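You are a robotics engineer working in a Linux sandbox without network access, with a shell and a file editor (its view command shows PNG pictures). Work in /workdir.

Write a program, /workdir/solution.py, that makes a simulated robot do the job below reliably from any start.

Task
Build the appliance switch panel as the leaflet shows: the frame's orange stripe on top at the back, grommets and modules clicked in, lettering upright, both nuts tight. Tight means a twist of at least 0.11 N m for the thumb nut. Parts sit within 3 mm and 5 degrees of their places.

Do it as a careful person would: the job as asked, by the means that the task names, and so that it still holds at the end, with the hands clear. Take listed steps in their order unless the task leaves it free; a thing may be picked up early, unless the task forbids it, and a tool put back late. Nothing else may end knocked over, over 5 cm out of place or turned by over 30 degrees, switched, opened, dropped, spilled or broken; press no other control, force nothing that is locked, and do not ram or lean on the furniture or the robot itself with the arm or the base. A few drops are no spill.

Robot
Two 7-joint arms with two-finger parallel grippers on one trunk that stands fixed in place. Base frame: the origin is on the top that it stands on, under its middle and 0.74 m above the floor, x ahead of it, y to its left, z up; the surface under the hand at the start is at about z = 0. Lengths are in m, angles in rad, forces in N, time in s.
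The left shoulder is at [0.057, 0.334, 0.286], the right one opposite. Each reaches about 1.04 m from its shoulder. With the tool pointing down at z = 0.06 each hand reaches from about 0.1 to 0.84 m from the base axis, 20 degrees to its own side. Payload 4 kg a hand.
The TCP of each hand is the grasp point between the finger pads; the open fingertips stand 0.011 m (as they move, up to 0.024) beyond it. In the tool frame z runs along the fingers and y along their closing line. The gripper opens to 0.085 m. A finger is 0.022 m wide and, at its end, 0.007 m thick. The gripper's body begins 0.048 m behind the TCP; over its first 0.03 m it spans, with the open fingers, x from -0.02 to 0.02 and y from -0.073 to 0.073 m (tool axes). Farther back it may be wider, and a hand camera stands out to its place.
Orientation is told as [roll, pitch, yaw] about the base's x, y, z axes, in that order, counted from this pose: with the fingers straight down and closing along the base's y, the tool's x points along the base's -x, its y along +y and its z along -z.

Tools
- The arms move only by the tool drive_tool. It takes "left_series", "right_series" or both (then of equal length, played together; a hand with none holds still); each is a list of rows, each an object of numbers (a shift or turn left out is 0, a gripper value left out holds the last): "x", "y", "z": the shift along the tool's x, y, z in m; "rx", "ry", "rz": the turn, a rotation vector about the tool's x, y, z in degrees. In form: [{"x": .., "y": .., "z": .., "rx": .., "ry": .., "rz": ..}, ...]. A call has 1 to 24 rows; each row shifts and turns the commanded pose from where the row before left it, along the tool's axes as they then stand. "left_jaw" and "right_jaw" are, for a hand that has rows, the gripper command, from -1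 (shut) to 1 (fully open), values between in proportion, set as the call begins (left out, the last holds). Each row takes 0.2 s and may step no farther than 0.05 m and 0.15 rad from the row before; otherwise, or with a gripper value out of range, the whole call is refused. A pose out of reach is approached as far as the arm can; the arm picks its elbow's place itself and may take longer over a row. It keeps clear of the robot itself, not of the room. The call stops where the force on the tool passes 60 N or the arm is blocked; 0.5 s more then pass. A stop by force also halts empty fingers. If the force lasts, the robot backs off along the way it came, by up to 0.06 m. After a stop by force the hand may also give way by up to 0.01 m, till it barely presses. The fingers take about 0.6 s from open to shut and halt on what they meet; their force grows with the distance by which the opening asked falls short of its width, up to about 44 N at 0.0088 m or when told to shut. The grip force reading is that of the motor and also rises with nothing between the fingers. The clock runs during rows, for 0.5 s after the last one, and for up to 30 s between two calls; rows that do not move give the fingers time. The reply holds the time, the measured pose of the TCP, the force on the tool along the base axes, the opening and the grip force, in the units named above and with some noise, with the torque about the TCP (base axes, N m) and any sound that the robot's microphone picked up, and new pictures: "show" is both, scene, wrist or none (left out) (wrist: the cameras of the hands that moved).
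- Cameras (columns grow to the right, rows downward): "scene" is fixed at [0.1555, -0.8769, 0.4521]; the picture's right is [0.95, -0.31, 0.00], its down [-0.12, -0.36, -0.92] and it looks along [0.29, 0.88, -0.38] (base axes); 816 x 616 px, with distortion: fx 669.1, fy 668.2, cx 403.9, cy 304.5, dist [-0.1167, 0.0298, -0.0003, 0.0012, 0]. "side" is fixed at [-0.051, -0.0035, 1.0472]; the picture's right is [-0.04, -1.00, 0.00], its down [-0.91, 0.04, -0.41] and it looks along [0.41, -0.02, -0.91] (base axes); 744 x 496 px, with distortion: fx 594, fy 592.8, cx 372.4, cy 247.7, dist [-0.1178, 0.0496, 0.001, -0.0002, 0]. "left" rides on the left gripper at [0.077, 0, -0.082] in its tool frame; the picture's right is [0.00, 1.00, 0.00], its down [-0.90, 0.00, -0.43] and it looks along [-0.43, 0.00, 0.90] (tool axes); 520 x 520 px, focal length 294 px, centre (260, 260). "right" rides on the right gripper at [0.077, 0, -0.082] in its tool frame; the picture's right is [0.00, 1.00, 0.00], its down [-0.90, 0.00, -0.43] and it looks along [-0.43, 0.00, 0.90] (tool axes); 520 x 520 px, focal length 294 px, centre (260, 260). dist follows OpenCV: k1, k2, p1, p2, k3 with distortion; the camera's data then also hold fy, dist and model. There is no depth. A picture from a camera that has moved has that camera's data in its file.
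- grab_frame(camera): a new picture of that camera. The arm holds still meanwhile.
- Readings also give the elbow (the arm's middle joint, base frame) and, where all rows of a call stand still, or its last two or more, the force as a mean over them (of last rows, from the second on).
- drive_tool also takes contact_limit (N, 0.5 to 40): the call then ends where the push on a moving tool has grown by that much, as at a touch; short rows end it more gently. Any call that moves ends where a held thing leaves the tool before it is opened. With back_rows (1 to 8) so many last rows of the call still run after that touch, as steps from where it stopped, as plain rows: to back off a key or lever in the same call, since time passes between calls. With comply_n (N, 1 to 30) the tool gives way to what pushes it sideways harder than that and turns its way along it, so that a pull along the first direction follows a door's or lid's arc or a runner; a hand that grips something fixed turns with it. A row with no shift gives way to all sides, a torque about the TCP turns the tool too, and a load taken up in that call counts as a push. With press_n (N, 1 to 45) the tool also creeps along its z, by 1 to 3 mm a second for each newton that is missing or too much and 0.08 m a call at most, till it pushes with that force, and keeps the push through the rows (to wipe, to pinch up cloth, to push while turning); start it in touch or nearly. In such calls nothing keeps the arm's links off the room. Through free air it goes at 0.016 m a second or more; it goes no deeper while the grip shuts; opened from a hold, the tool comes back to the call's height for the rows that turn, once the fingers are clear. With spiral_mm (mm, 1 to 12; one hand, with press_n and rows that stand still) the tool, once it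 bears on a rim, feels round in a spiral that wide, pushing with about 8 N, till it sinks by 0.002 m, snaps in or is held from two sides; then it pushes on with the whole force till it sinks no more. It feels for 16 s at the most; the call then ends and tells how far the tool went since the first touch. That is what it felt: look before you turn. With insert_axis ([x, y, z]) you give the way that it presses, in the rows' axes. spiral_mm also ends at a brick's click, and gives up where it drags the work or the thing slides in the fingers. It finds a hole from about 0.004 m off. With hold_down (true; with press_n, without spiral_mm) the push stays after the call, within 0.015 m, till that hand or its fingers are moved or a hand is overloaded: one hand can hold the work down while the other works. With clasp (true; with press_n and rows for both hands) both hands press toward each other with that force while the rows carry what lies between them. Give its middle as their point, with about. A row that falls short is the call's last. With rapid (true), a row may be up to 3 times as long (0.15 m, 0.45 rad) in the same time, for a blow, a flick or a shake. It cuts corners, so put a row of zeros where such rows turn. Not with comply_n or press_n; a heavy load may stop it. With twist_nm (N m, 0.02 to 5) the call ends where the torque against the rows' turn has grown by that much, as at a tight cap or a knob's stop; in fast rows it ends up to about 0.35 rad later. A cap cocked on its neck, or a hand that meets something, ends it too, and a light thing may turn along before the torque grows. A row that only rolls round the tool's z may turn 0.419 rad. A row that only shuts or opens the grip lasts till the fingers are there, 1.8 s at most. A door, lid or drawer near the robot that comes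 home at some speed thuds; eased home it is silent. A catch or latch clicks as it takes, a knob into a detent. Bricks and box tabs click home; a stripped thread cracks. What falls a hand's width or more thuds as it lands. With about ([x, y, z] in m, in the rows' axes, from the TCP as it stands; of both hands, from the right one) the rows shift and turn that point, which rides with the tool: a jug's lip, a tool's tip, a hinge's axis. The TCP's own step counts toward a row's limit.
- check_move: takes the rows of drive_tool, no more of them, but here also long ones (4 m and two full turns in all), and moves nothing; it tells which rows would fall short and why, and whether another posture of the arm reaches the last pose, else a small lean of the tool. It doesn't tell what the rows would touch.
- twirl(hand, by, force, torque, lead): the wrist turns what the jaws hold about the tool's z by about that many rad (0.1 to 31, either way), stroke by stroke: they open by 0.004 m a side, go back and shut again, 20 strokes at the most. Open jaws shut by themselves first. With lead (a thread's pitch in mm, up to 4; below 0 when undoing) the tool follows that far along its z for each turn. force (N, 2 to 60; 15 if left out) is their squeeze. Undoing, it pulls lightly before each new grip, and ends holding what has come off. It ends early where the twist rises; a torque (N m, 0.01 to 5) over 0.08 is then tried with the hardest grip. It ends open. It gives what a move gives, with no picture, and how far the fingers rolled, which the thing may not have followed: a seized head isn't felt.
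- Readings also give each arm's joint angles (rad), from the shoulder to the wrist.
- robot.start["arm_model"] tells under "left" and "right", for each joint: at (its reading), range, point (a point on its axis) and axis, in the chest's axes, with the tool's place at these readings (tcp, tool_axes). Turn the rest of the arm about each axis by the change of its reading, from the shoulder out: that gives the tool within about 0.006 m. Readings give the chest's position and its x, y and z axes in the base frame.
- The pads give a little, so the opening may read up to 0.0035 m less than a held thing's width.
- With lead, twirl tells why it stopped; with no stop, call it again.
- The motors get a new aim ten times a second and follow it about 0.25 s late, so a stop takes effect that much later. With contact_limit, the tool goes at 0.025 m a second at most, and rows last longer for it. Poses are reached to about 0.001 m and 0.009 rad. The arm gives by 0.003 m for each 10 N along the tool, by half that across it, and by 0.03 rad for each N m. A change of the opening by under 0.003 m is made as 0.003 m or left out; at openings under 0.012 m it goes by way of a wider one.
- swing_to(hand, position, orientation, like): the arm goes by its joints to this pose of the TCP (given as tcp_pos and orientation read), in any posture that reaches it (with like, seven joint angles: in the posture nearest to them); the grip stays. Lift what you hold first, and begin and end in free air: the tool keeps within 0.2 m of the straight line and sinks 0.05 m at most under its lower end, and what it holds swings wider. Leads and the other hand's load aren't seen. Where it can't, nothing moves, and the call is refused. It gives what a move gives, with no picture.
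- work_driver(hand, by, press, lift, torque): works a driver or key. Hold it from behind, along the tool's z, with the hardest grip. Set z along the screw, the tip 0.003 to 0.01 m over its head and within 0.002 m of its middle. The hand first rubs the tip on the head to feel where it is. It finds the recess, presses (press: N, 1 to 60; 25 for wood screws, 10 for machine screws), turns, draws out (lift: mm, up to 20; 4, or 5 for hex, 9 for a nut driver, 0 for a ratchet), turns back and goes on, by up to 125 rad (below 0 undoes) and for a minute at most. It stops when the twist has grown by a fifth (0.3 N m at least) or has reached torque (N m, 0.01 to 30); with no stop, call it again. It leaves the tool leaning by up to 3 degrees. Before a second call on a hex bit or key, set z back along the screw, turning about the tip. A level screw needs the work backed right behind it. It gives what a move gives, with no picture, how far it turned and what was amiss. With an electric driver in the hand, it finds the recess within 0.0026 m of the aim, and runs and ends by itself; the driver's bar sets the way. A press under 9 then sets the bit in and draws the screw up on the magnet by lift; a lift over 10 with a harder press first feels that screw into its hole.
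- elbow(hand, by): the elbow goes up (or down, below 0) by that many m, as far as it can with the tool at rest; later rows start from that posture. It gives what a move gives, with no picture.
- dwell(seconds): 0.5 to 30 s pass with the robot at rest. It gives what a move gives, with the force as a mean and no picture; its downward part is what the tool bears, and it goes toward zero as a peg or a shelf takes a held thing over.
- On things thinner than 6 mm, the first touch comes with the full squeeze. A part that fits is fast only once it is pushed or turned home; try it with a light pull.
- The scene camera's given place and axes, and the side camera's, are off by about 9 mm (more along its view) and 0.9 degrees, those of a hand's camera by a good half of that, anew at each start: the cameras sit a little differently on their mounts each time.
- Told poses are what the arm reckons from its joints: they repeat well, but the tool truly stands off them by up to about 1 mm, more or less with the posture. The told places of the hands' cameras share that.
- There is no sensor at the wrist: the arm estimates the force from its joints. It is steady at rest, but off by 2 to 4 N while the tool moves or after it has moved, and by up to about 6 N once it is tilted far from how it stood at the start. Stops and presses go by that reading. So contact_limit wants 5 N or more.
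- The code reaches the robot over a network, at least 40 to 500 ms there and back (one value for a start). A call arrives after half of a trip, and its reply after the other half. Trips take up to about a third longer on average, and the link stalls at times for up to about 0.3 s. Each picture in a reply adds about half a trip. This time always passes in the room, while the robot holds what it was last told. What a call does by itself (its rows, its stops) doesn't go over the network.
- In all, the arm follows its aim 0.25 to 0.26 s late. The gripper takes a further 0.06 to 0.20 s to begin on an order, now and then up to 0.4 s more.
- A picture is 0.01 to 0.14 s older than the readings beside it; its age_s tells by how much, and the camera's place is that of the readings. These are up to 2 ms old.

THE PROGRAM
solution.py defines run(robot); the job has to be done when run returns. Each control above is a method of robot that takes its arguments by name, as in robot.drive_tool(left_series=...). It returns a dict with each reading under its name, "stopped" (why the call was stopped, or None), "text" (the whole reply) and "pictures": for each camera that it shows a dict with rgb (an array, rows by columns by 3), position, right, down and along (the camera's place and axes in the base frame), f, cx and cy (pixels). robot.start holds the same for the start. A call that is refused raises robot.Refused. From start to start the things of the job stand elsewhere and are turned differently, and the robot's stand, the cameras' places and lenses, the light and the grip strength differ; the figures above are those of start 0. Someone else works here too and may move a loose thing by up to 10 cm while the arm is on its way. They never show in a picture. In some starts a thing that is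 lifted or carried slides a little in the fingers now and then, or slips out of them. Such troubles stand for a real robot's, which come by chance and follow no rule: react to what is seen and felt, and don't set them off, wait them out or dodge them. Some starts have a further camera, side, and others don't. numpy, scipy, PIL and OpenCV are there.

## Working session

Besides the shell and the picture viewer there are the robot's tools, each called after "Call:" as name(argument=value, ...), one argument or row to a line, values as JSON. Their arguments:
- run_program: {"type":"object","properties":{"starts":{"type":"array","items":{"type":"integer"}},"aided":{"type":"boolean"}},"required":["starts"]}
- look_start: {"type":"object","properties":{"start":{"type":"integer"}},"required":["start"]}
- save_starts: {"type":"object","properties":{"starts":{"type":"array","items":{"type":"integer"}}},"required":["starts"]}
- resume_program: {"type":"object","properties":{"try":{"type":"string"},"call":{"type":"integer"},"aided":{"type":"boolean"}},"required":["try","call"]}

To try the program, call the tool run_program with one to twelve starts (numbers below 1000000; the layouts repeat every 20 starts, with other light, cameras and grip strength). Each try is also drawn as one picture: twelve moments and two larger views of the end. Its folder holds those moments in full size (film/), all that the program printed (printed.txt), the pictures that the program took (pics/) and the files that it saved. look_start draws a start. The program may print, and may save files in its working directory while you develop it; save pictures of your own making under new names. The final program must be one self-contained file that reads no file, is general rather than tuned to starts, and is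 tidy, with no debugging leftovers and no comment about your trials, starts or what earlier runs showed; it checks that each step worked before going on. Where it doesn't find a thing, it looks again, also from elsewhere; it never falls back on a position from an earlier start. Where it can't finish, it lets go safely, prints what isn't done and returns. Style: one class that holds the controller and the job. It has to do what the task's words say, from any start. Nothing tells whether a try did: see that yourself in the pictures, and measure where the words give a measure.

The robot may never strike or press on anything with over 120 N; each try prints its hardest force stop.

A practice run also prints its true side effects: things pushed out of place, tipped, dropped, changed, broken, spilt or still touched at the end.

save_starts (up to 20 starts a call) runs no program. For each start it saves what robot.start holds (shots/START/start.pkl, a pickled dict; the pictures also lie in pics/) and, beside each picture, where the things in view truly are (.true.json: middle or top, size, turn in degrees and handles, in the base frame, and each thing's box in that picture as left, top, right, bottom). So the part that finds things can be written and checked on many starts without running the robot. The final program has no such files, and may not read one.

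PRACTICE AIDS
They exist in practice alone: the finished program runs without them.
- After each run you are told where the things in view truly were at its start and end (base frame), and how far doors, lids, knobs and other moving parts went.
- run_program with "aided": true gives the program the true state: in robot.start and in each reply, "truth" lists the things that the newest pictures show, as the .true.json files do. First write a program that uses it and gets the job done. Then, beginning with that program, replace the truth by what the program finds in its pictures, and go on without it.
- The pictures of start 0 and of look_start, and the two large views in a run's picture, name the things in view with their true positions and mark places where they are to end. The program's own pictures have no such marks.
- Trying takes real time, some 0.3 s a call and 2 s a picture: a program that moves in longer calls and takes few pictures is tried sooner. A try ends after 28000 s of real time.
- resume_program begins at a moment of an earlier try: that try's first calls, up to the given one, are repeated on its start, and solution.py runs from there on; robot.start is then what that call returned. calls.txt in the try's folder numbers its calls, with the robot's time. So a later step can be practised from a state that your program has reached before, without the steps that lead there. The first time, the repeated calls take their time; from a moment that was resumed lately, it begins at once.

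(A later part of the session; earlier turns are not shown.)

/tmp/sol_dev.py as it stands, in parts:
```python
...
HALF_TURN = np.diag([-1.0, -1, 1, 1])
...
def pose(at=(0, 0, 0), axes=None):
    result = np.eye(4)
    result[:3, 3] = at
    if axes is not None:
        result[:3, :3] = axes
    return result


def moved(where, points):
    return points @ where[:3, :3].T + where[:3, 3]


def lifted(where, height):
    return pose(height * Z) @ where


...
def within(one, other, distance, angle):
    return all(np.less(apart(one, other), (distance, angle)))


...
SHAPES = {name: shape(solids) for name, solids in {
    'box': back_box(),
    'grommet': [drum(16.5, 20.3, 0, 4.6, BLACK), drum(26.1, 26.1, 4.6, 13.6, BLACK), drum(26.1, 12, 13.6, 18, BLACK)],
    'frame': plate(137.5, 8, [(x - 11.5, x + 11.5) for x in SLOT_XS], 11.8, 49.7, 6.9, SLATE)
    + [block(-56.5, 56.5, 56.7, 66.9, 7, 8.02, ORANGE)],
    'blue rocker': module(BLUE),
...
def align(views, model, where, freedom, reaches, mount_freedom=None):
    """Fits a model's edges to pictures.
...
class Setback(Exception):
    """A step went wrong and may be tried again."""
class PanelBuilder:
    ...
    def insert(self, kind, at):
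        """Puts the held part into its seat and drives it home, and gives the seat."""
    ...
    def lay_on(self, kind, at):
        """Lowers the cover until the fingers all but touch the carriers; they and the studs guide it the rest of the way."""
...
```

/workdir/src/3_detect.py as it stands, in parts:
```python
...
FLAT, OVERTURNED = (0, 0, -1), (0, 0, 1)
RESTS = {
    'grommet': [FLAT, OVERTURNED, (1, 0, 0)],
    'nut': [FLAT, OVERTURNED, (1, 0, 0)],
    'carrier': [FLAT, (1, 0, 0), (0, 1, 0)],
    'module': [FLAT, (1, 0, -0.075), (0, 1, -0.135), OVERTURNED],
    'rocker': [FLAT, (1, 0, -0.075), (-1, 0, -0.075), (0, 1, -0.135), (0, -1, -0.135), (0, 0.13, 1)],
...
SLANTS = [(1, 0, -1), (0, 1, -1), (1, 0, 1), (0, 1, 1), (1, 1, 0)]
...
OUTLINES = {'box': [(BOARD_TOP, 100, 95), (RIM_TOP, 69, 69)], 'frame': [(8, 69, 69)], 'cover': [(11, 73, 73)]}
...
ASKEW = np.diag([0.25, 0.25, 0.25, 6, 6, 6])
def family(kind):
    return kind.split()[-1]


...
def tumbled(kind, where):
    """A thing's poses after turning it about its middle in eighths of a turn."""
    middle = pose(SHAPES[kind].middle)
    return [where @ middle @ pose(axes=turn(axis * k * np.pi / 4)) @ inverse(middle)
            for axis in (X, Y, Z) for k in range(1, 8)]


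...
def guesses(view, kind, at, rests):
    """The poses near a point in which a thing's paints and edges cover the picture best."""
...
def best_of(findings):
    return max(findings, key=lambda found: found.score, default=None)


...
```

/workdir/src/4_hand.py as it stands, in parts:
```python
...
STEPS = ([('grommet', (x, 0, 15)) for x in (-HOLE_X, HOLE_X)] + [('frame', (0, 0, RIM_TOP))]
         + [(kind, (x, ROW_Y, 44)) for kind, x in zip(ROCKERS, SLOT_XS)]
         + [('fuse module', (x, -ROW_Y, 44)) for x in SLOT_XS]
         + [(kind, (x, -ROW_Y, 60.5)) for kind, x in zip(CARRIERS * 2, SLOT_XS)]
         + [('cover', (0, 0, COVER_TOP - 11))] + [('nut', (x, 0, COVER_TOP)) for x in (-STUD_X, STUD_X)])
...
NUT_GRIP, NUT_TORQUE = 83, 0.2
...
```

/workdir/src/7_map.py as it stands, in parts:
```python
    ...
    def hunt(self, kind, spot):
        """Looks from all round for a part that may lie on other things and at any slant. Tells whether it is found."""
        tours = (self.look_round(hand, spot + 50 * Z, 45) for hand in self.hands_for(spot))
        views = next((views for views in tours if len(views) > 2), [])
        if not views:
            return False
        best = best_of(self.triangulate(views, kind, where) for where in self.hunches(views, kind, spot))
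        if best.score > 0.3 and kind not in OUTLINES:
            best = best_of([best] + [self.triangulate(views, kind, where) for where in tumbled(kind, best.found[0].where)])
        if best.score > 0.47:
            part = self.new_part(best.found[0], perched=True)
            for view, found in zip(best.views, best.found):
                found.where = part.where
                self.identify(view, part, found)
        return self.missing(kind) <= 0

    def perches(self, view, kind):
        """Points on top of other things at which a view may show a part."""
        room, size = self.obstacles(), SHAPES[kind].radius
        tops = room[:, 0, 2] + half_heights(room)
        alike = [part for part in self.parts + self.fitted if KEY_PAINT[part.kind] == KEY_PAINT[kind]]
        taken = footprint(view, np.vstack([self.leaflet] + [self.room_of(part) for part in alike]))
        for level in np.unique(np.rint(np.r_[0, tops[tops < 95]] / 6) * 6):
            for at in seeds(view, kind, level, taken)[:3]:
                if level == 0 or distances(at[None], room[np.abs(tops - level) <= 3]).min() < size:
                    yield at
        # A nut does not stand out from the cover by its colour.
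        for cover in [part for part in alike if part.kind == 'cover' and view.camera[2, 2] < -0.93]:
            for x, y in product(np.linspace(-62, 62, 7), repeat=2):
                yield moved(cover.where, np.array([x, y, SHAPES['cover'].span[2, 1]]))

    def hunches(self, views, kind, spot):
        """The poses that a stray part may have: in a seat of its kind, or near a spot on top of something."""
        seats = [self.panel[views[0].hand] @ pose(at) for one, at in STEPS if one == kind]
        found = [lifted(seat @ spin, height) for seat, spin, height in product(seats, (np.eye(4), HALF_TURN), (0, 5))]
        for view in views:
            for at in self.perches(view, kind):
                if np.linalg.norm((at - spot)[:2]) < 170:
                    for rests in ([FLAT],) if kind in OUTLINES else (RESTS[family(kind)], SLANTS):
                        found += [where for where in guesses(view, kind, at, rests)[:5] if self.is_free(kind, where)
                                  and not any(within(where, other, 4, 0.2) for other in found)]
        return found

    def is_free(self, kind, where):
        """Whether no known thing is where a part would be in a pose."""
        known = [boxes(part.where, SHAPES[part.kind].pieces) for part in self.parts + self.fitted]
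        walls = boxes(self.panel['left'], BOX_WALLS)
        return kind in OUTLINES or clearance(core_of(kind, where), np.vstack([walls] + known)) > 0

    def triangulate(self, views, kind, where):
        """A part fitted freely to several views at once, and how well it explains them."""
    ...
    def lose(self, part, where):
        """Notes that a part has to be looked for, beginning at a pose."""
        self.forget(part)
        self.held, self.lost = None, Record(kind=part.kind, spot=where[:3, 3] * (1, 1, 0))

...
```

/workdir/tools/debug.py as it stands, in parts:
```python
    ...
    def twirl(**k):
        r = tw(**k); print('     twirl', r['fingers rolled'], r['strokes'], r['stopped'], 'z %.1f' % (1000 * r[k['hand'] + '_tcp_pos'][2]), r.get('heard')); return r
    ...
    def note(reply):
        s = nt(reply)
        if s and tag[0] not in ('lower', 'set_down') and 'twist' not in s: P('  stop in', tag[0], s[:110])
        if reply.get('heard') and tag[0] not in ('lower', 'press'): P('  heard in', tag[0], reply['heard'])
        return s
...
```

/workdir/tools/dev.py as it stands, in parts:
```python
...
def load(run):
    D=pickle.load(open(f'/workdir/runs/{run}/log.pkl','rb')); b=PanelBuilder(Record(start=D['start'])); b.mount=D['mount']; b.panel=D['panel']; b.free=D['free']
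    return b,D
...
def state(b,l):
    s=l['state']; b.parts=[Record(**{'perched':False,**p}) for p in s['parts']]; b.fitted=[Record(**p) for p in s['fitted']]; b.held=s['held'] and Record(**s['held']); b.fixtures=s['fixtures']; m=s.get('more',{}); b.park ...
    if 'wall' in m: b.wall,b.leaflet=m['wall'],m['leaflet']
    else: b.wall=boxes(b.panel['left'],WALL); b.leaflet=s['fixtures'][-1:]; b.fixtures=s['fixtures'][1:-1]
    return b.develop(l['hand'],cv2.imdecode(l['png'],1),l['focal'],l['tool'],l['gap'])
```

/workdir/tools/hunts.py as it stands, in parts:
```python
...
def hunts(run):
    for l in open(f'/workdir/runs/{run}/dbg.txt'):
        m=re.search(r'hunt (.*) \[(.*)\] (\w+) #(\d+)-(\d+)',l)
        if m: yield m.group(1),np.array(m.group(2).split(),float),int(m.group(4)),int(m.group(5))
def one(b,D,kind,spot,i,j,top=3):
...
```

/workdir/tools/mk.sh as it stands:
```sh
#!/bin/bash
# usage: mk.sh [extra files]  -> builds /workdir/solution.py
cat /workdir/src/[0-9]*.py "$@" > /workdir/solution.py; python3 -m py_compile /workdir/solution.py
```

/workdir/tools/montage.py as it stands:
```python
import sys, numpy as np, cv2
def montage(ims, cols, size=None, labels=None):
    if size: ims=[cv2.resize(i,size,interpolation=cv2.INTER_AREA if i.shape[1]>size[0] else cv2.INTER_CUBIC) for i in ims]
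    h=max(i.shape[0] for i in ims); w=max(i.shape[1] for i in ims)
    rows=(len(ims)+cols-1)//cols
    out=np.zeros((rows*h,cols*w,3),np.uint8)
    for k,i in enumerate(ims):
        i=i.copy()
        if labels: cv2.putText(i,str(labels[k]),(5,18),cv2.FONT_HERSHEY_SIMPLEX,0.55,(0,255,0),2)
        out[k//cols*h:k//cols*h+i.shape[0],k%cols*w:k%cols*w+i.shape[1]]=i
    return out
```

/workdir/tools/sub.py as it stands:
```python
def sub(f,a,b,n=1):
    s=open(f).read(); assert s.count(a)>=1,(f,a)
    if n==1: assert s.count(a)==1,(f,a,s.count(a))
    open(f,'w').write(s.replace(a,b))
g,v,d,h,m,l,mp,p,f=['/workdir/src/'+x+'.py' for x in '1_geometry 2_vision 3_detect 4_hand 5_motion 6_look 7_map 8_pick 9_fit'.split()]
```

```bash
cd /workdir; cat src/9_*.py; cat tools/debug.py; cat /tmp/drop.py; cat tools/hunts.py
```

```text
    # ------------------------------------------------------------ fitting

    def seat_in(self, view, kind, at):
        """A part's seat, corrected by how the things that form it show in a view."""
        panel = self.panel[view.hand]
        bases = [('box', (0, 0, 0), 0.8)]
        if kind in ROCKERS + CARRIERS + ['fuse module']:
            bases = [('frame', (0, 0, RIM_TOP), 1.2)] + [('fuse module', (*at[:2], 44), 0.5)] * (kind in CARRIERS)
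        for base, place, slack in bases:
            model, where = SHAPES[base], panel @ pose(place)
            others = [self.room_of(part) for part in self.fitted if apart(part.where, where)[0] > 5]
            clear = behind(view, np.vstack(others + [self.load(view.tool)]), model, where)
            freedom = np.diag([0.001, 0.001, 0.006, slack, slack, 0.1])
            where = align([clear], model, where, freedom, (3, 2, 1.5, 1, 1))
            if edge_support(clear, model, where) > 0.45:
                panel = where @ inverse(pose(place))
        return panel @ pose(at)

    def take_aim(self, kind, at):
        """Brings the held part over its seat, and gives the seat as the hand's camera sees it."""
        part, hand = self.held, self.held.hand
        view = None
        for _ in range(6):
            strain, spin, waiting = self.approach(hand, kind, at, part.grip)
            if part.kind != kind:
                raise Setback(f'the {kind} in the hand turned out to be a {part.kind}')
            if strain >= 40 or -waiting[2, 2] < (0.9 if kind in OUTLINES else 0.98):
                raise Setback(f'the {kind} cannot be fitted in this grip')
            distance, angle = apart(self.tool(hand), waiting)
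            if view and distance < 4 and angle < 0.06:
                return self.seat_in(view, kind, at) @ spin
            view = None
            if distance < 25 and angle < 0.3:
                self.follow(hand, [waiting])
                view = self.inspect()
            elif self.travel(hand, waiting):
                view = self.inspect()
        raise Setback(f'the {kind} could not be brought over its seat')

    def lower(self, hand, goal, entry):
        """Lowers the held part straight into its seat until it touches, and gives how high it then stands."""
        self.follow(hand, [lifted(goal, self.tool(hand)[2, 3] - goal[2, 3])])
        if not self.follow(hand, [lifted(goal, entry + 3)], contact_limit=10):
            self.settle(hand, lifted(goal, entry + 3), 0.25)
            self.follow(hand, [lifted(goal, -1.5)], contact_limit=8)
        return self.tool(hand)[2, 3] - goal[2, 3]

    def press(self, hand, goal, force, **options):
        """Pushes the held part straight down, and gives how high it then stands."""
        downward = [float(value) for value in -self.tool(hand)[2, :3]]
        if options:
            options['insert_axis'] = downward
        self.play(hand, [STILL] * 6, press_n=force, **options)
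        return self.tool(hand)[2, 3] - goal[2, 3]

    def insert(self, kind, at):
        """Puts the held part into its seat and drives it home, and gives the seat."""
        hand, (entry, force) = self.held.hand, ENTRIES[family(kind)]
        entry -= at[2]
        for attempt in range(4):
            seat = self.take_aim(kind, at)
            goal = seat @ self.held.grip
            self.heard = ''
            rise = self.lower(hand, goal, entry)
            if attempt and entry - 2.5 < rise < entry + 2.5:
                rise = self.press(hand, goal, force, spiral_mm=3)
            if rise < entry - 2.5 or kind == 'grommet' and rise < entry + 1:
                if kind == 'nut':
                    return seat
                for _ in range(2):
                    if 'snap' not in self.heard and (rise > 0.7 or force > 20):
                        rise = self.press(hand, goal, force)
                    if 'snap' in self.heard or rise < 1.2 and force < 45:
                        return seat
                if rise < 0.7:
                    return seat
            self.rise(hand, entry + 12 - rise)
        raise Setback(f'the {kind} would not go into its seat')

    def push_home(self, hand, kind, seat):
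        """Presses on the top of a part with the shut fingers, since it may have slid back between the pads."""
        top = moved(seat, SHAPES[kind].span[2, 1] * Z)
        goal = pose(top + finger_length(0) * Z, hand_axes(split_axes(self.tool(hand)[:3, :3])[1]))
        self.follow(hand, [lifted(goal, 10)], 0)
        self.follow(hand, [goal], contact_limit=8)
        self.press(hand, goal, ENTRIES[family(kind)][1])
        self.rise(hand, 15)

    def lay_on(self, kind, at):
        """Lowers the cover until the fingers all but touch the carriers; they and the studs guide it the rest of the way."""
        hand = self.held.hand
        seat = self.take_aim(kind, at)
        goal = seat @ self.held.grip
        tips = np.vstack([box_corners(box) for box in hand_boxes(goal, self.held.width)[[0, 3]]])
        goal = lifted(goal, CARRIER_TOP + 0.8 - tips[:, 2].min())
        self.follow(hand, [lifted(goal, 8)])
        self.settle(hand, lifted(goal, 8), 0.25)
        self.follow(hand, [goal], contact_limit=8)
        return seat

    def tighten(self, seat):
        """Runs the held nut down its stud, until a fresh grip no longer turns it and it shows on the cover."""
        nut, self.held = self.held, None
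        hand = nut.hand
        for angle in [3] + [12] * 9:
            stopped = self.note(self.robot.twirl(hand=hand, by=angle, force=15, torque=NUT_TORQUE, lead=0.4))
            firm = 'torque' in (stopped or '') and abs(self.reading['fingers rolled']) < 0.5
            self.set_gap(hand, nut.width + 8)
            axes = hand_axes(split_axes(self.tool(hand)[:3, :3])[1])
            self.settle(hand, pose((*seat[:2, 3], self.panel[hand][2, 3] + NUT_GRIP + finger_length(nut.width)), axes))
            if firm and self.seen_in_seat(hand, 'nut', seat):
                self.held = nut
                return
        raise RuntimeError('a nut would not run down its stud')

    def seen_in_seat(self, hand, kind, seat):
        """Looks whether a part sits in its seat."""
        view = self.unblocked(self.photo(hand), kind, seat)
        where = align([view], SHAPES[kind], seat, np.diag([0.02, 0.02, 0.02, 1, 1, 2]), (5, 3, 2, 1.5, 1, 1))
        distance, angle = apart(where, seat)
        return edge_support(view, SHAPES[kind], where) > 0.4 and distance < 3 and angle < 0.06

    def fit(self, kind, at):
        """Fits the held part, lets go and looks that it stays."""
        part, hand = self.held, self.held.hand
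        seat = self.lay_on(kind, at) if kind == 'cover' else self.insert(kind, at)
        if kind == 'nut':
            self.tighten(seat)
        self.release(25)
        if kind in CARRIERS or kind == 'grommet' and 'snap' not in self.heard:
            self.push_home(hand, kind, seat)
        self.follow(hand, [lifted(self.tool(hand), max(150 - self.tool(hand)[2, 3], 20))], part.width + 7)
        if not (kind == 'nut' or 'snap' in self.heard or kind != 'grommet' and self.seen_in_seat(hand, kind, seat)):
            self.lose(part, seat)
            raise Setback(f'the {kind} does not sit as it should')
        part.where = seat
        self.fitted.append(part)

    def fell_into_place(self, kind, at):
        """Counts the frame or the cover as fitted where it was found on its seat, and tells whether it was."""
        part, seat = next(part for part in self.parts if part.kind == kind), self.panel['left'] @ pose(at)
        for spin in spins(kind):
            if within(part.where, seat @ spin, 2.5, 0.04):
                self.forget(part)
                self.fitted.append(part)
                return True
        return False

    # ------------------------------------------------------------ the job

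    def step(self, kind, at):
        """Finds a part of a kind and fits it, however often it has to be set down or found again."""
        self.refused = []
        for _ in range(24):
            try:
                if self.held:
                    self.set_down()
                if self.lost:
                    lost, self.lost = self.lost, None
                    self.recover(lost.kind, lost.spot)
                if not any(part.kind == kind for part in self.parts):
                    self.recover(kind, self.panel['left'][:3, 3])
                if kind in OUTLINES and self.fell_into_place(kind, at):
                    return
                plan = self.choose(kind, at)
                aim = self.pick(plan, at if plan.aim == 'fit' else None)
                if aim == 'fit':
                    self.fit(kind, at)
                    return
                if aim == 'free':
                    self.let_go()
            except Setback as setback:
                print(f'Trying again, since {setback}.')
                self.back_off()
        raise RuntimeError(f'the {kind} could not be fitted')

    def back_off(self):
        for hand in set(HANDS) - self.parked:
            with suppress(Setback):
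                if self.tool(hand)[2, 3] < 120:
                    self.rise(hand, 130 - self.tool(hand)[2, 3])

    def build(self):
        try:
            self.survey()
            for kind, at in STEPS[len(self.fitted):]:
                self.step(kind, at)
            print('The panel is built.')
        except (RuntimeError, self.robot.Refused) as error:
            print(f'Stopped, since {error}. Not fitted:', ', '.join(kind for kind, _ in STEPS[len(self.fitted):]))
        self.withdraw()

    def withdraw(self):
        """Puts down what is still held and takes both hands away."""
        with suppress(Setback, RuntimeError, self.robot.Refused):
            self.refused = []
            if self.held:
                self.let_go()
        with suppress(Setback, self.robot.Refused):
            self.back_off()
            for hand in HANDS:
                self.park(hand)


def run(robot):
    PanelBuilder(robot).build()


def run(robot):
    import time, pickle, traceback, zlib
    import sys; OUT = sys.stdout; sys.stdout = open('dbg.txt', 'w', buffering=1)
    np.set_printoptions(precision=1, suppress=True, linewidth=200)
    RES = globals().get('RESUME')
    if RES:
        def off(l): return abs(l['t'] - robot.start['time']) + np.linalg.norm(l['tool'][:3, 3] - 1000 * np.array(robot.start[l['hand'] + '_tcp_pos']))
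        D = min((pickle.load(open('/workdir/runs/%s/log.pkl' % r, 'rb')) for r in RES), key=lambda D: min(map(off, D['log']))); l = min(D['log'], key=off); s = l['state']; print('resumed', l['tag'], l['t'], off(l))
        b = PanelBuilder(Record(start=D['start'])); b.robot = robot; b.reading = robot.start; b.mount = D['mount']; b.panel = D['panel']; b.free = D['free']
        b.parts = [Record(**{'perched': False, **p}) for p in s['parts']]; b.fitted = [Record(**p) for p in s['fitted']]; b.held = s['held'] and Record(**{'perched': False, **s['held']}); b.fixtures = s['fixtures']
        for k, v in s.get('more', {}).items(): setattr(b, k, v)
        if b.lost: b.lost = Record(**b.lost)
        if 'more' not in s: b.parked = {HANDS[l['hand'] == 'left']}
        b.survey = lambda: None; START = D['start']
    else: b = PanelBuilder(robot); START = dict(robot.start)
    LOG = []; t0 = time.time(); c0 = time.process_time(); tag = ['']
    def P(*a): print('%4.0f' % b.reading['time'], *a)
    def wrap(name, after=None, before=None):
        f = getattr(b, name)
        def g(*a, **k):
            old = tag[0]; tag[0] = name
            pre = before(*a, **k) if before else None
            try: r = f(*a, **k)
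            finally: tag[0] = old
            if after: after(r, pre, *a, **k)
            return r
        setattr(b, name, g)
    def snap(): return dict(parts=[dict(vars(p)) for p in b.parts], fitted=[dict(vars(p)) for p in b.fitted], held=b.held and dict(vars(b.held)), fixtures=b.fixtures, more=dict(parked=set(b.parked), rests=list(b.rests), bench_tint=dict(b.bench_tint), lost=b.lost and dict(vars(b.lost)), wall=b.wall, leaflet=b.leaflet))
    ph = b.photo
    def photo(hand):
        v = ph(hand)
        LOG.append(dict(tag=tag[0], hand=hand, png=cv2.imencode('.png', np.uint8(v.rgb))[1], focal=v.focal, tool=v.tool, gap=b.gap(hand), t=b.reading['time'], truth=b.reading.get('truth'), state=snap()))
        return v
    b.photo = photo
    def dlt(A, B):
        d = inverse(A) @ B
        return '%s %s' % (d[:3, 3], np.degrees(turn_vector(d[:3, :3])))
    def desc(p): return '%s@%s^%.1f' % (p.kind, p.where[:2, 3].round().astype(int), p.where[2, 2])
    wrap('survey', lambda r, pre: P('SURVEY', len(LOG), 'pics, panel', b.panel['left'][:3, 3], b.panel['right'][:3, 3], 'missing', {k: b.missing(k) for k in KEY_PAINT if b.missing(k)}, 'real %.0f' % (time.time() - t0)))
    wrap('choose', lambda r, pre, kind, at: P('PLAN', kind, r and '%s %s %s cost %.1f lean %.0f' % (desc(r.part), r.hand, {'fit': 'direct', 'stand': 'STAGE', 'free': 'FREE'}[r.aim], r.cost, np.degrees(np.arccos(min(-r.tool[2, 2], 1))))))
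    wrap('pick', lambda r, pre, plan, at: P('  picked gap %.1f' % b.gap(plan.hand), r, 'moved %.1f' % apart(pre, plan.part.where)[0], '#%d' % (len(LOG) - 1)), lambda plan, at: plan.part.where)
    wrap('inspect', lambda v, pre: P('  inhand', dlt(inverse(pre), inverse(b.held.grip)), 'e%.2f' % edge_support(v, SHAPES[b.held.kind], v.tool @ inverse(b.held.grip)), '#%d' % (len(LOG) - 1)), lambda: b.held.grip)
    wrap('seat_in', lambda r, pre, view, kind, at: P('  seat', dlt(b.panel[view.hand] @ pose(at), r)))
    wrap('lower', lambda r, pre, hand, goal, entry: P('  lower rise %.1f' % r, (b.tool(hand) - goal)[:2, 3], b.heard, str(b.reading['stopped'])[:30]))
    wrap('press', lambda r, pre, hand, goal, force, **o: P('  press', o, 'rise %.1f' % r, (b.tool(hand) - goal)[:2, 3], b.heard, str(b.reading['stopped'])[:60]))
    def seen(kind, seat):
        l = LOG[-1]; v = b.unblocked(b.develop(l['hand'], cv2.imdecode(l['png'], 1), l['focal'], l['tool'], l['gap']), kind, seat)
        w = align([v], SHAPES[kind], seat, np.diag([0.02, 0.02, 0.02, 1, 1, 2]), (5, 3, 2, 1.5, 1, 1)); return dlt(seat, w) + ' e%.2f' % edge_support(v, SHAPES[kind], w)
    wrap('seen_in_seat', lambda r, pre, hand, kind, seat: P('  SEATED' if r else '  NOT SEATED', seen(kind, seat), '#%d' % (len(LOG) - 1)))
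    wrap('push_home', lambda r, pre, *a: P('  pushed home', b.heard))
    wrap('set_down', lambda r, pre: P('  set down', desc(b.parts[-1])))
    wrap('cross', lambda r, pre, hand, goal, gap=None: r or P('  no route', hand, goal[:3, 3], goal[:3, 2], np.array(b.reading[hand + '_joint angles'])))
    wrap('swing', lambda r, pre, hand, goal: np.abs(b.stance(hand).angles - goal.angles).max() > 0.25 and P('  swing off', hand, pre, goal.angles, b.stance(hand).angles), lambda hand, goal: b.stance(hand).angles)
    wrap('let_go', lambda r, pre: P('  let go'))
    wrap('recover', lambda r, pre, kind, spot: P('  recovered', kind, spot, b.missing(kind), [desc(p) + ' z%.0f' % p.where[2, 3] for p in b.parts if p.kind == kind]))
    wrap('hunt', lambda r, pre, kind, spot: P('  hunt', kind, spot, r, '#%d-%d' % (pre, len(LOG) - 1)), lambda *a: len(LOG))
    wrap('look')
    tw = robot.twirl
    def twirl(**k):
        r = tw(**k); print('     twirl', r['fingers rolled'], r['strokes'], r['stopped'], 'z %.1f' % (1000 * r[k['hand'] + '_tcp_pos'][2]), r.get('heard')); return r
    robot.twirl = twirl
    CALLS = []
    def logged(name):
        f = getattr(robot, name)
        def g(**k):
            r = f(**k); CALLS.append((name, tag[0], k, {a: v for a, v in r.items() if a not in ('pictures', 'text') or (a == 'text' and name == 'check_move')})); return r
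        setattr(robot, name, g)
    for name in ('drive_tool', 'check_move', 'swing_to', 'elbow', 'twirl'): logged(name)
    cm = robot.check_move
    def chk(**k):
        r = cm(**k)
        if 'fall short' in r['text']: P('  check', tag[0], r['text'][:150])
        return r
    robot.check_move = chk
    nt = b.note
    def note(reply):
        s = nt(reply)
        if s and tag[0] not in ('lower', 'set_down') and 'twist' not in s: P('  stop in', tag[0], s[:110])
        if reply.get('heard') and tag[0] not in ('lower', 'press'): P('  heard in', tag[0], reply['heard'])
        return s
    b.note = note
    try: globals().get('EXPERIMENT', lambda b, P: b.build())(b, P)
    except Exception: traceback.print_exc(file=__import__('sys').stdout)
    finally:
        P('END fitted', len(b.fitted), 'pics', len(LOG), 'real %.0f cpu %.0f' % (time.time() - t0, time.process_time() - c0))
        sys.stdout = OUT; print('fitted', len(b.fitted))
        pickle.dump(dict(log=LOG, calls=CALLS, start=START, mount=b.mount, panel=b.panel, free=b.free, state=snap()), open('log.pkl', 'wb'))

RESUME = ['018_start6']
def EXPERIMENT(b, P):
    rng = np.random.default_rng(int(b.reading['time']) + 1); left = [4]; ta = b.take_aim
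    def take_aim(kind, at):
        if left[0] > 0:
            left[0] -= 1; part = b.held; hand = part.hand
            waiting = b.approach(hand, kind, at, part.grip)[2]
            off = rng.normal(0, 30 if kind not in OUTLINES else 20, 3) * (1, 1, 0) * (rng.random() > 0.25) + Z * rng.uniform(0, 15)
            b.travel(hand, pose(off) @ waiting); P('DROP', kind, off)
            b.held = None; b.set_gap(hand, part.width + 3); b.set_gap(hand, part.width + 20)
            b.lose(part, b.tool(hand)); raise Setback('dropped')
        return ta(kind, at)
    b.take_aim = take_aim
    kind, at = STEPS[len(b.fitted)]
    try: b.fit(kind, at)
    except Setback: b.back_off(); b.step(kind, at)
exec(open('/workdir/tools/dev.py').read())
import re
def hunts(run):
    for l in open(f'/workdir/runs/{run}/dbg.txt'):
        m=re.search(r'hunt (.*) \[(.*)\] (\w+) #(\d+)-(\d+)',l)
        if m: yield m.group(1),np.array(m.group(2).split(),float),int(m.group(4)),int(m.group(5))
def one(b,D,kind,spot,i,j,top=3):
    views=[state(b,D['log'][n]) for n in range(i,j+1)]; b.held=None
    known=[moved(p.where,SHAPES[p.kind].middle) for p in b.parts+b.fitted]
    T={tuple(np.round(np.array(t['centre'])*1000)):t['tilt'] for n in range(i,j+1) for t in D['log'][n]['truth'] or [] if all(w in t['name'] for w in kind.split())}
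    T={c:t for c,t in T.items() if min(np.linalg.norm(np.array(c)-k) for k in known)>7}
    t0=time.process_time(); H=b.hunches(views,kind,spot); t1=time.process_time()
    S=sorted([(b.triangulate(views,kind,w),k) for k,w in enumerate(H)],key=lambda s:-s[0].score); t2=time.process_time()
    out=[]; 
    for s,k in S:
        c=s.found[0].middle
        if all(np.linalg.norm(c-o)>2 for o in out) and len(out)<top:
            out.append(c); print('      ',k,'%.2f'%s.score,c.round(),'tilt %.0f'%np.degrees(np.arccos(s.found[0].where[2,2])),'e',np.array([f.edges for f in s.found]),'m %.2f'%np.mean([f.match for f in s.found]),'sh %.2f'%np.mean([f.shown for f in s.found]))
    print('  ^',kind,i,'truth',{tuple(map(int,c)):t for c,t in T.items()},len(H),'cpu %.0f+%.0f'%(t1-t0,t2-t1),flush=True)
    return views,S
if __name__=='__main__':
    for a in sys.argv[1:]:
        run,*ids=a.split(':'); b,D=load(run)
        for kind,spot,i,j in hunts(run):
            if not ids or str(i) in ids: one(b,D,kind,spot,i,j)
```

```bash
cd /workdir; export OMP_NUM_THREADS=1; cat tools/dev.py | head -50; cat tools/sub.py; python3 - <<'E'
exec(open('/workdir/tools/sub.py').read())
sub(mp,'''        best = best_of(self.triangulate(views, kind, where) for where in self.hunches(views, kind, spot))
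        if best.score > 0.3 and kind not in OUTLINES:
            best = best_of([best] + [self.triangulate(views, kind, where) for where in tumbled(kind, best.found[0].where)])
        if best.score > 0.47:
''','''        best = self.locate(views, kind, spot)
        if best.score > 0.46:
''')
sub(mp,'''    def perches(self, view, kind):
''','''    def locate(self, views, kind, spot):
        """The pose of a stray part that explains several views best."""
        ranked = []
        for where in self.hunches(views, kind, spot):
            ranked.append(self.triangulate(views, kind, where))
            if ranked[-1].score > 0.66:
                break
        ranked.sort(key=lambda one: -one.score)
        best = ranked[0]
        for start in ranked[:4] if kind not in OUTLINES else []:
            if start.score > max(0.3, best.score - 0.15):
                turned = [self.triangulate(views, kind, where) for where in tumbled(kind, start.found[0].where)]
                best = best_of([best] + turned)
        return best

    def perches(self, view, kind):
''')
sub(mp,'''        """The poses that a stray part may have: in a seat of its kind, or near a spot on top of something."""
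        seats = [self.panel[views[0].hand] @ pose(at) for one, at in STEPS if one == kind]
        found = [lifted(seat @ spin, height) for seat, spin, height in product(seats, (np.eye(4), HALF_TURN), (0, 5))]
        for view in views:
            for at in self.perches(view, kind):
                if np.linalg.norm((at - spot)[:2]) < 170:
                    for rests in ([FLAT],) if kind in OUTLINES else (RESTS[family(kind)], SLANTS):
                        found += [where for where in guesses(view, kind, at, rests)[:5] if self.is_free(kind, where)
                                  and not any(within(where, other, 4, 0.2) for other in found)]
        return found
''','''        """Yields the poses that a stray part may have: in a seat of its kind, or near a spot on top of something."""
        seats = [self.panel[views[0].hand] @ pose(at) for one, at in STEPS if one == kind]
        yield from (lifted(seat @ spin, height) for seat, spin, height in product(seats, (np.eye(4), HALF_TURN), (0, 5)))
        tried = []
        for view in views:
            near = [at for at in self.perches(view, kind) if np.linalg.norm((at - spot)[:2]) < 170]
            for at, rests in product(near, [[FLAT]] if kind in OUTLINES else [RESTS[family(kind)], SLANTS]):
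                for guess in guesses(view, kind, at, rests)[:5]:
                    for where in guess, align([view], SHAPES[kind], guess, ASKEW, (5, 3, 2, 1.5)):
                        if self.is_free(kind, where) and not any(within(where, other, 4, 0.2) for other in tried):
                            tried.append(where)
                            yield where
''')
E
cat > tools/hunts2.py <<'E'
exec(open('/workdir/tools/hunts.py').read().split("if __name__")[0])
for a in sys.argv[1:]:
    run,*ids=a.split(':'); b,D=load(run)
    for kind,spot,i,j in hunts(run):
        if ids and str(i) not in ids: continue
        views=[state(b,D['log'][n]) for n in range(i,j+1)]; b.held=None
        known=[moved(p.where,SHAPES[p.kind].middle) for p in b.parts+b.fitted]
        T={tuple(np.round(np.array(t['centre'])*1000)):t['tilt'] for n in range(i,j+1) for t in D['log'][n]['truth'] or [] if all(w in t['name'] for w in kind.split())}
        T={c:t for c,t in T.items() if min(np.linalg.norm(np.array(c)-k) for k in known)>7}
        t0=time.process_time(); s=b.locate(views,kind,spot)
        print(run,i,kind,'%.2f'%s.score,s.found[0].middle.round(),'tilt %.0f'%np.degrees(np.arccos(s.found[0].where[2,2])),'truth',{tuple(map(int,c)):t for c,t in T.items()},'cpu %.0f'%(time.process_time()-t0),flush=True)
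E
tools/mk.sh; timeout 570 python3 tools/hunts2.py 020_start6:0:27:37:56 021_start6:7:26 023_start6:0:20 024_start6:0:19
```

```text
import sys,pickle,json,time,glob,os; sys.path.insert(0,'/workdir/tools')
import numpy as np, cv2
from montage import montage
np.set_printoptions(precision=2,suppress=True,linewidth=170)
src=''.join(open(f).read() for f in sorted(glob.glob('/workdir/src/[0-9]*.py')))
open('/tmp/sol_dev.py','w').write(src); sys.path.insert(0,'/tmp')
from sol_dev import *
def over(view,items,size=240,pad=8,box=None,hidden=None):
    uv=[visible_edges(view,SHAPES[k] if isinstance(k,str) else k,T).pixels for k,T in items]
    uv=np.vstack(uv) if uv else np.zeros((0,2))
    if box is None:
        if not len(uv): box=(260,260,520)
        else: c=(uv.max(0)+uv.min(0))/2; box=(c[0],c[1],np.ptp(uv,axis=0).max()+2*pad)
    k=size/box[2]; A=np.array([[-k,0,size/2+k*box[0]],[0,-k,size/2+k*box[1]]])
    im=cv2.warpAffine(np.clip(view.rgb[...,::-1],0,255).astype('u1'),A,(size,size),flags=cv2.INTER_CUBIC)
    im=(255*(im/255.)**0.8).astype('u1')
    for q in uv@A[:,:2].T+A[:,2]: cv2.circle(im,tuple(int(round(a*8)) for a in q),6,(255,0,255),-1,cv2.LINE_AA,3)
    return im
def save(ims,cols,labels=None,name='a',size=None): cv2.imwrite(f'/workdir/view/{name}.png',montage(ims,cols,size,labels))
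def rawview(p):
    A=Rotation.from_matrix(np.stack([p['right'],p['down'],p['along']],1)).as_matrix()
    v=Record(rgb=p['rgb'].astype('f4'),camera=pose(np.array(p['position'])*1000,A),focal=p['f'],centre=np.array([259.5,259.5]),likeness={})
    v.hidden=np.zeros((520,520),bool); v.hidden[305:,:160]=1; v.hidden[305:,360:]=1; v.hidden[470:]=1
    v.tints=tints(v.rgb); uv=np.stack(np.meshgrid(np.arange(0,520.,4),np.arange(0,520.,4)),-1); P=ground(v,uv,0)
    m=(P[...,0]>100)&(P[...,0]<580)&(abs(P[...,1])<550)&~v.hidden[::4,::4]; v.bench=np.median(v.tints[::4,::4][m],0)
    return v
def truthpose(t):
    n=t['name'];k=[k for k in SHAPES if all(w in n for w in k.split())][0]
    if 'rocker' in n: k=' '.join(n.split()[:2])
    if 'carrier' in n: k=n.split()[0]+' carrier'
    c=np.array(t['centre'])*1000;y=np.radians(t['yaw'])
    R=turn(Z*y) if t['tilt']<45 else turn(Z*(y+np.pi))@turn(Y*np.radians(t['tilt']))
    return k,pose(c-R@SHAPES[k].middle,R)
def show(c): return '%s %s yaw %.0f up %.2f shown %.2f match %.2f leak %.2f worth %.2f edges %.2f'%(c.kind,np.round(c.where[:3,3]),np.degrees(bearing(c.where[:3,0] if abs(c.where[2,2])>.7 else c.where[:3,2])),c.where[2,2],c.shown,c.match,c.leak,c.worth,c.edges)
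COLS=np.array([(120,140,160),(255,255,255),(128,128,0),(255,0,0),(0,230,230),(0,160,0),(40,40,40),(0,0,255),(30,60,120),(0,140,200),(150,80,150),(0,100,255),(255,0,255),(255,200,170),(90,90,90)],'u1')
def classes(v,paints=(BENCH,WHITE,BLUE,YELLOW,GREEN,BLACK,RED,BROWN,BRASS,SLATE,ORANGE,BOARD)):
    L=np.stack([likeness(v,p) for p in paints],2); im=COLS[np.array(paints)[L.argmax(2)]].copy(); im[L.max(2)<0.5]=(0,255,128); im[v.hidden]//=3
    return im[::-1,::-1].copy()
def load(run):
    D=pickle.load(open(f'/workdir/runs/{run}/log.pkl','rb')); b=PanelBuilder(Record(start=D['start'])); b.mount=D['mount']; b.panel=D['panel']; b.free=D['free']
    return b,D
def dview(b,l): return b.develop(l['hand'],l['rgb'],l['focal'],l['tool'],l['gap'])
def drawboxes(im,v,B,col=(0,255,0)):
    for bx in B:
        P,d=project(v,box_corners(bx))
        for i in range(8):
            for k in (1,2,4):
                if not i&k and d[i]>1 and d[i|k]>1: cv2.line(im,tuple(int(a) for a in P[i]),tuple(int(a) for a in P[i|k]),col,1)
    return im
def bgr(v): return np.ascontiguousarray(v.rgb[...,::-1].astype('u1'))
def sub(f,a,b,n=1):
    s=open(f).read(); assert s.count(a)>=1,(f,a)
    if n==1: assert s.count(a)==1,(f,a,s.count(a))
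    open(f,'w').write(s.replace(a,b))
g,v,d,h,m,l,mp,p,f=['/workdir/src/'+x+'.py' for x in '1_geometry 2_vision 3_detect 4_hand 5_motion 6_look 7_map 8_pick 9_fit'.split()]
020_start6 0 fuse module 0.22 [331. -21.  91.] tilt 78 truth {(64, -22, 12): 86} cpu 25
020_start6 27 fuse module 0.63 [335. -69.  77.] tilt 89 truth {(334, -69, 78): 90} cpu 41
020_start6 37 fuse module 0.62 [334. -60.  74.] tilt 54 truth {(334, -60, 75): 54} cpu 34
020_start6 56 fuse module 0.61 [334. -60.  75.] tilt 52 truth {(334, -60, 75): 54} cpu 39
021_start6 7 brown carrier 0.50 [362. -56.  76.] tilt 93 truth {(361, -56, 78): 90} cpu 52
021_start6 26 brown carrier 0.51 [362. -56.  77.] tilt 90 truth {(361, -56, 78): 90} cpu 51
023_start6 0 nut 0.77 [365.  20.  85.] tilt 0 truth {(365, 21, 86): 0} cpu 2
023_start6 20 nut 0.67 [365.  21.  83.] tilt 0 truth {(365, 21, 86): 0} cpu 2
024_start6 0 frame 0.57 [389.  16.  61.] tilt 0 truth {(389, 16, 62): 0} cpu 46
024_start6 19 frame 0.57 [389.  16.  61.] tilt 0 truth {(389, 16, 62): 0} cpu 56
```

```bash
cd /workdir; grep -h twirl runs/018_*/dbg.txt | cut -c1-170 | head -70; cat tools/brief.sh tools/b2.sh
```

```text
     twirl 3.002 2 None z 108.1 None
     twirl 12.008 5 None z 107.3 None
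     twirl 12.008 5 None z 106.2 None
     twirl 10.577 6 the twist at the wrist rose to the torque asked for z 107.8 None
     twirl 0.035 2 the twist at the wrist rose to the torque asked for z 107.8 None
     twirl 3.002 2 None z 108.2 None
     twirl 12.008 6 None z 107.2 None
     twirl 12.008 5 None z 107.3 None
     twirl 10.489 5 the grip shut on nothing z 113.3 None
     twirl 0.384 2 the twist at the wrist rose to the torque asked for z 108.0 None
     twirl 3.002 3 None z 107.6 None
     twirl 12.008 5 None z 105.8 None
     twirl 12.008 6 None z 105.2 None
     twirl 11.1 6 the twist at the wrist rose to the torque asked for z 106.6 None
     twirl 0.035 2 the twist at the wrist rose to the torque asked for z 107.6 None
     twirl 3.002 2 None z 108.2 None
     twirl 12.008 5 None z 105.2 None
     twirl 12.008 5 None z 105.1 None
     twirl 11.257 6 the twist at the wrist rose to the torque asked for z 105.1 None
     twirl 0.035 2 the twist at the wrist rose to the torque asked for z 107.4 None
     twirl 3.002 2 None z 108.9 None
     twirl 12.008 5 None z 107.6 None
     twirl 12.008 6 None z 108.0 None
     twirl 10.838 5 the grip shut on nothing z 112.7 None
     twirl 0.035 2 the twist at the wrist rose to the torque asked for z 107.4 None
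     twirl 3.002 2 None z 108.9 None
     twirl 12.008 5 None z 107.7 None
     twirl 12.008 5 None z 107.8 None
     twirl 10.577 6 the twist at the wrist rose to the torque asked for z 107.5 None
     twirl 0.035 2 the twist at the wrist rose to the torque asked for z 107.5 None
     twirl 3.002 2 None z 108.5 None
     twirl 12.008 5 None z 106.0 None
     twirl 12.008 5 None z 105.1 None
     twirl 10.385 6 the twist at the wrist rose to the torque asked for z 103.9 None
     twirl 0.035 2 the twist at the wrist rose to the torque asked for z 107.0 None
     twirl 3.002 3 None z 108.0 None
     twirl 12.008 5 None z 105.9 None
     twirl 12.008 5 None z 104.1 None
     twirl 10.908 6 the twist at the wrist rose to the torque asked for z 104.4 None
     twirl 0.017 2 the twist at the wrist rose to the torque asked for z 107.5 None
     twirl 3.002 3 None z 108.1 None
     twirl 12.008 5 None z 106.2 None
     twirl 12.008 5 None z 105.7 None
     twirl 10.926 6 the twist at the wrist rose to the torque asked for z 107.4 None
     twirl 0.035 2 the twist at the wrist rose to the torque asked for z 107.5 None
     twirl 3.002 2 None z 108.5 None
     twirl 12.008 5 None z 103.7 None
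     twirl 12.008 5 None z 106.8 None
     twirl 10.629 6 the twist at the wrist rose to the torque asked for z 104.3 None
     twirl 0.035 2 the twist at the wrist rose to the torque asked for z 107.0 None
#!/bin/bash
# odd lines of the debug logs of a run number
for d in /workdir/runs/$1_*; do echo "== $d"; sed 's/stopped in row[^:]*://' $d/dbg.txt | grep -v "check \|seat \[\|PLAN\|picked\|inhand\|lower rise\|press \|  SEATED\|set down\|twirl" | cut -c1-${2:-170} | head -${3:-30}; done
#!/bin/bash
for r in "$@"; do echo "== $r"; grep -vE "swing off|^    |^  File|Traceback|  seat |inhand|dropped|resumed|  set down|  recovered" /workdir/runs/$r/dbg.txt | cut -c1-130 | sed 's/Trying again, since/!/' ; done
```

```bash
cd /workdir; export OMP_NUM_THREADS=1; python3 - <<'E'
exec(open('/workdir/tools/sub.py').read())
sub(f,'''        hand = nut.hand
        for angle in [3] + [12] * 9:
            stopped = self.note(self.robot.twirl(hand=hand, by=angle, force=15, torque=NUT_TORQUE, lead=0.4))
            firm = 'torque' in (stopped or '') and abs(self.reading['fingers rolled']) < 0.5
''','''        hand, empty_grips = nut.hand, 0
        for angle in [3] + [12] * 9:
            stopped = self.note(self.robot.twirl(hand=hand, by=angle, force=15, torque=NUT_TORQUE, lead=0.4)) or ''
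            firm = 'torque' in stopped and abs(self.reading['fingers rolled']) < 0.5
            empty_grips = empty_grips + 1 if 'nothing' in stopped else 0
''')
sub(f,'''                self.held = nut
                return
        raise RuntimeError('a nut would not run down its stud')
''','''                self.held = nut
                return
            if empty_grips > 1:
                break
        self.lose(nut, seat)
        raise Setback('the nut did not run down its stud')
''')
sub(f,'''        seat = self.lay_on(kind, at) if kind == 'cover' else self.insert(kind, at)
''','''        seat = self.panel[hand] @ pose(at)
        if kind == 'cover':
            seat = self.lay_on(kind, at)
        elif kind != 'nut' or np.linalg.norm((part.where - seat)[:2, 3]) > 3:
            seat = self.insert(kind, at)
''')
E
tools/mk.sh tools/debug.py; python3 tools/sim.py 0.3 0 018_start6 2>&1 | tail -5
```

```text
Trying again, since the brown carrier cannot be fitted in this grip.
Trying again, since the red carrier cannot be fitted in this grip.
Trying again, since the red carrier cannot be fitted in this grip.
The panel is built.
   fitted 18 t 913 picks 30 {'calls': 394, 'rows': 1884, 'elbow': 0, 'swing': 34, 'short': 0} cpu 12
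```

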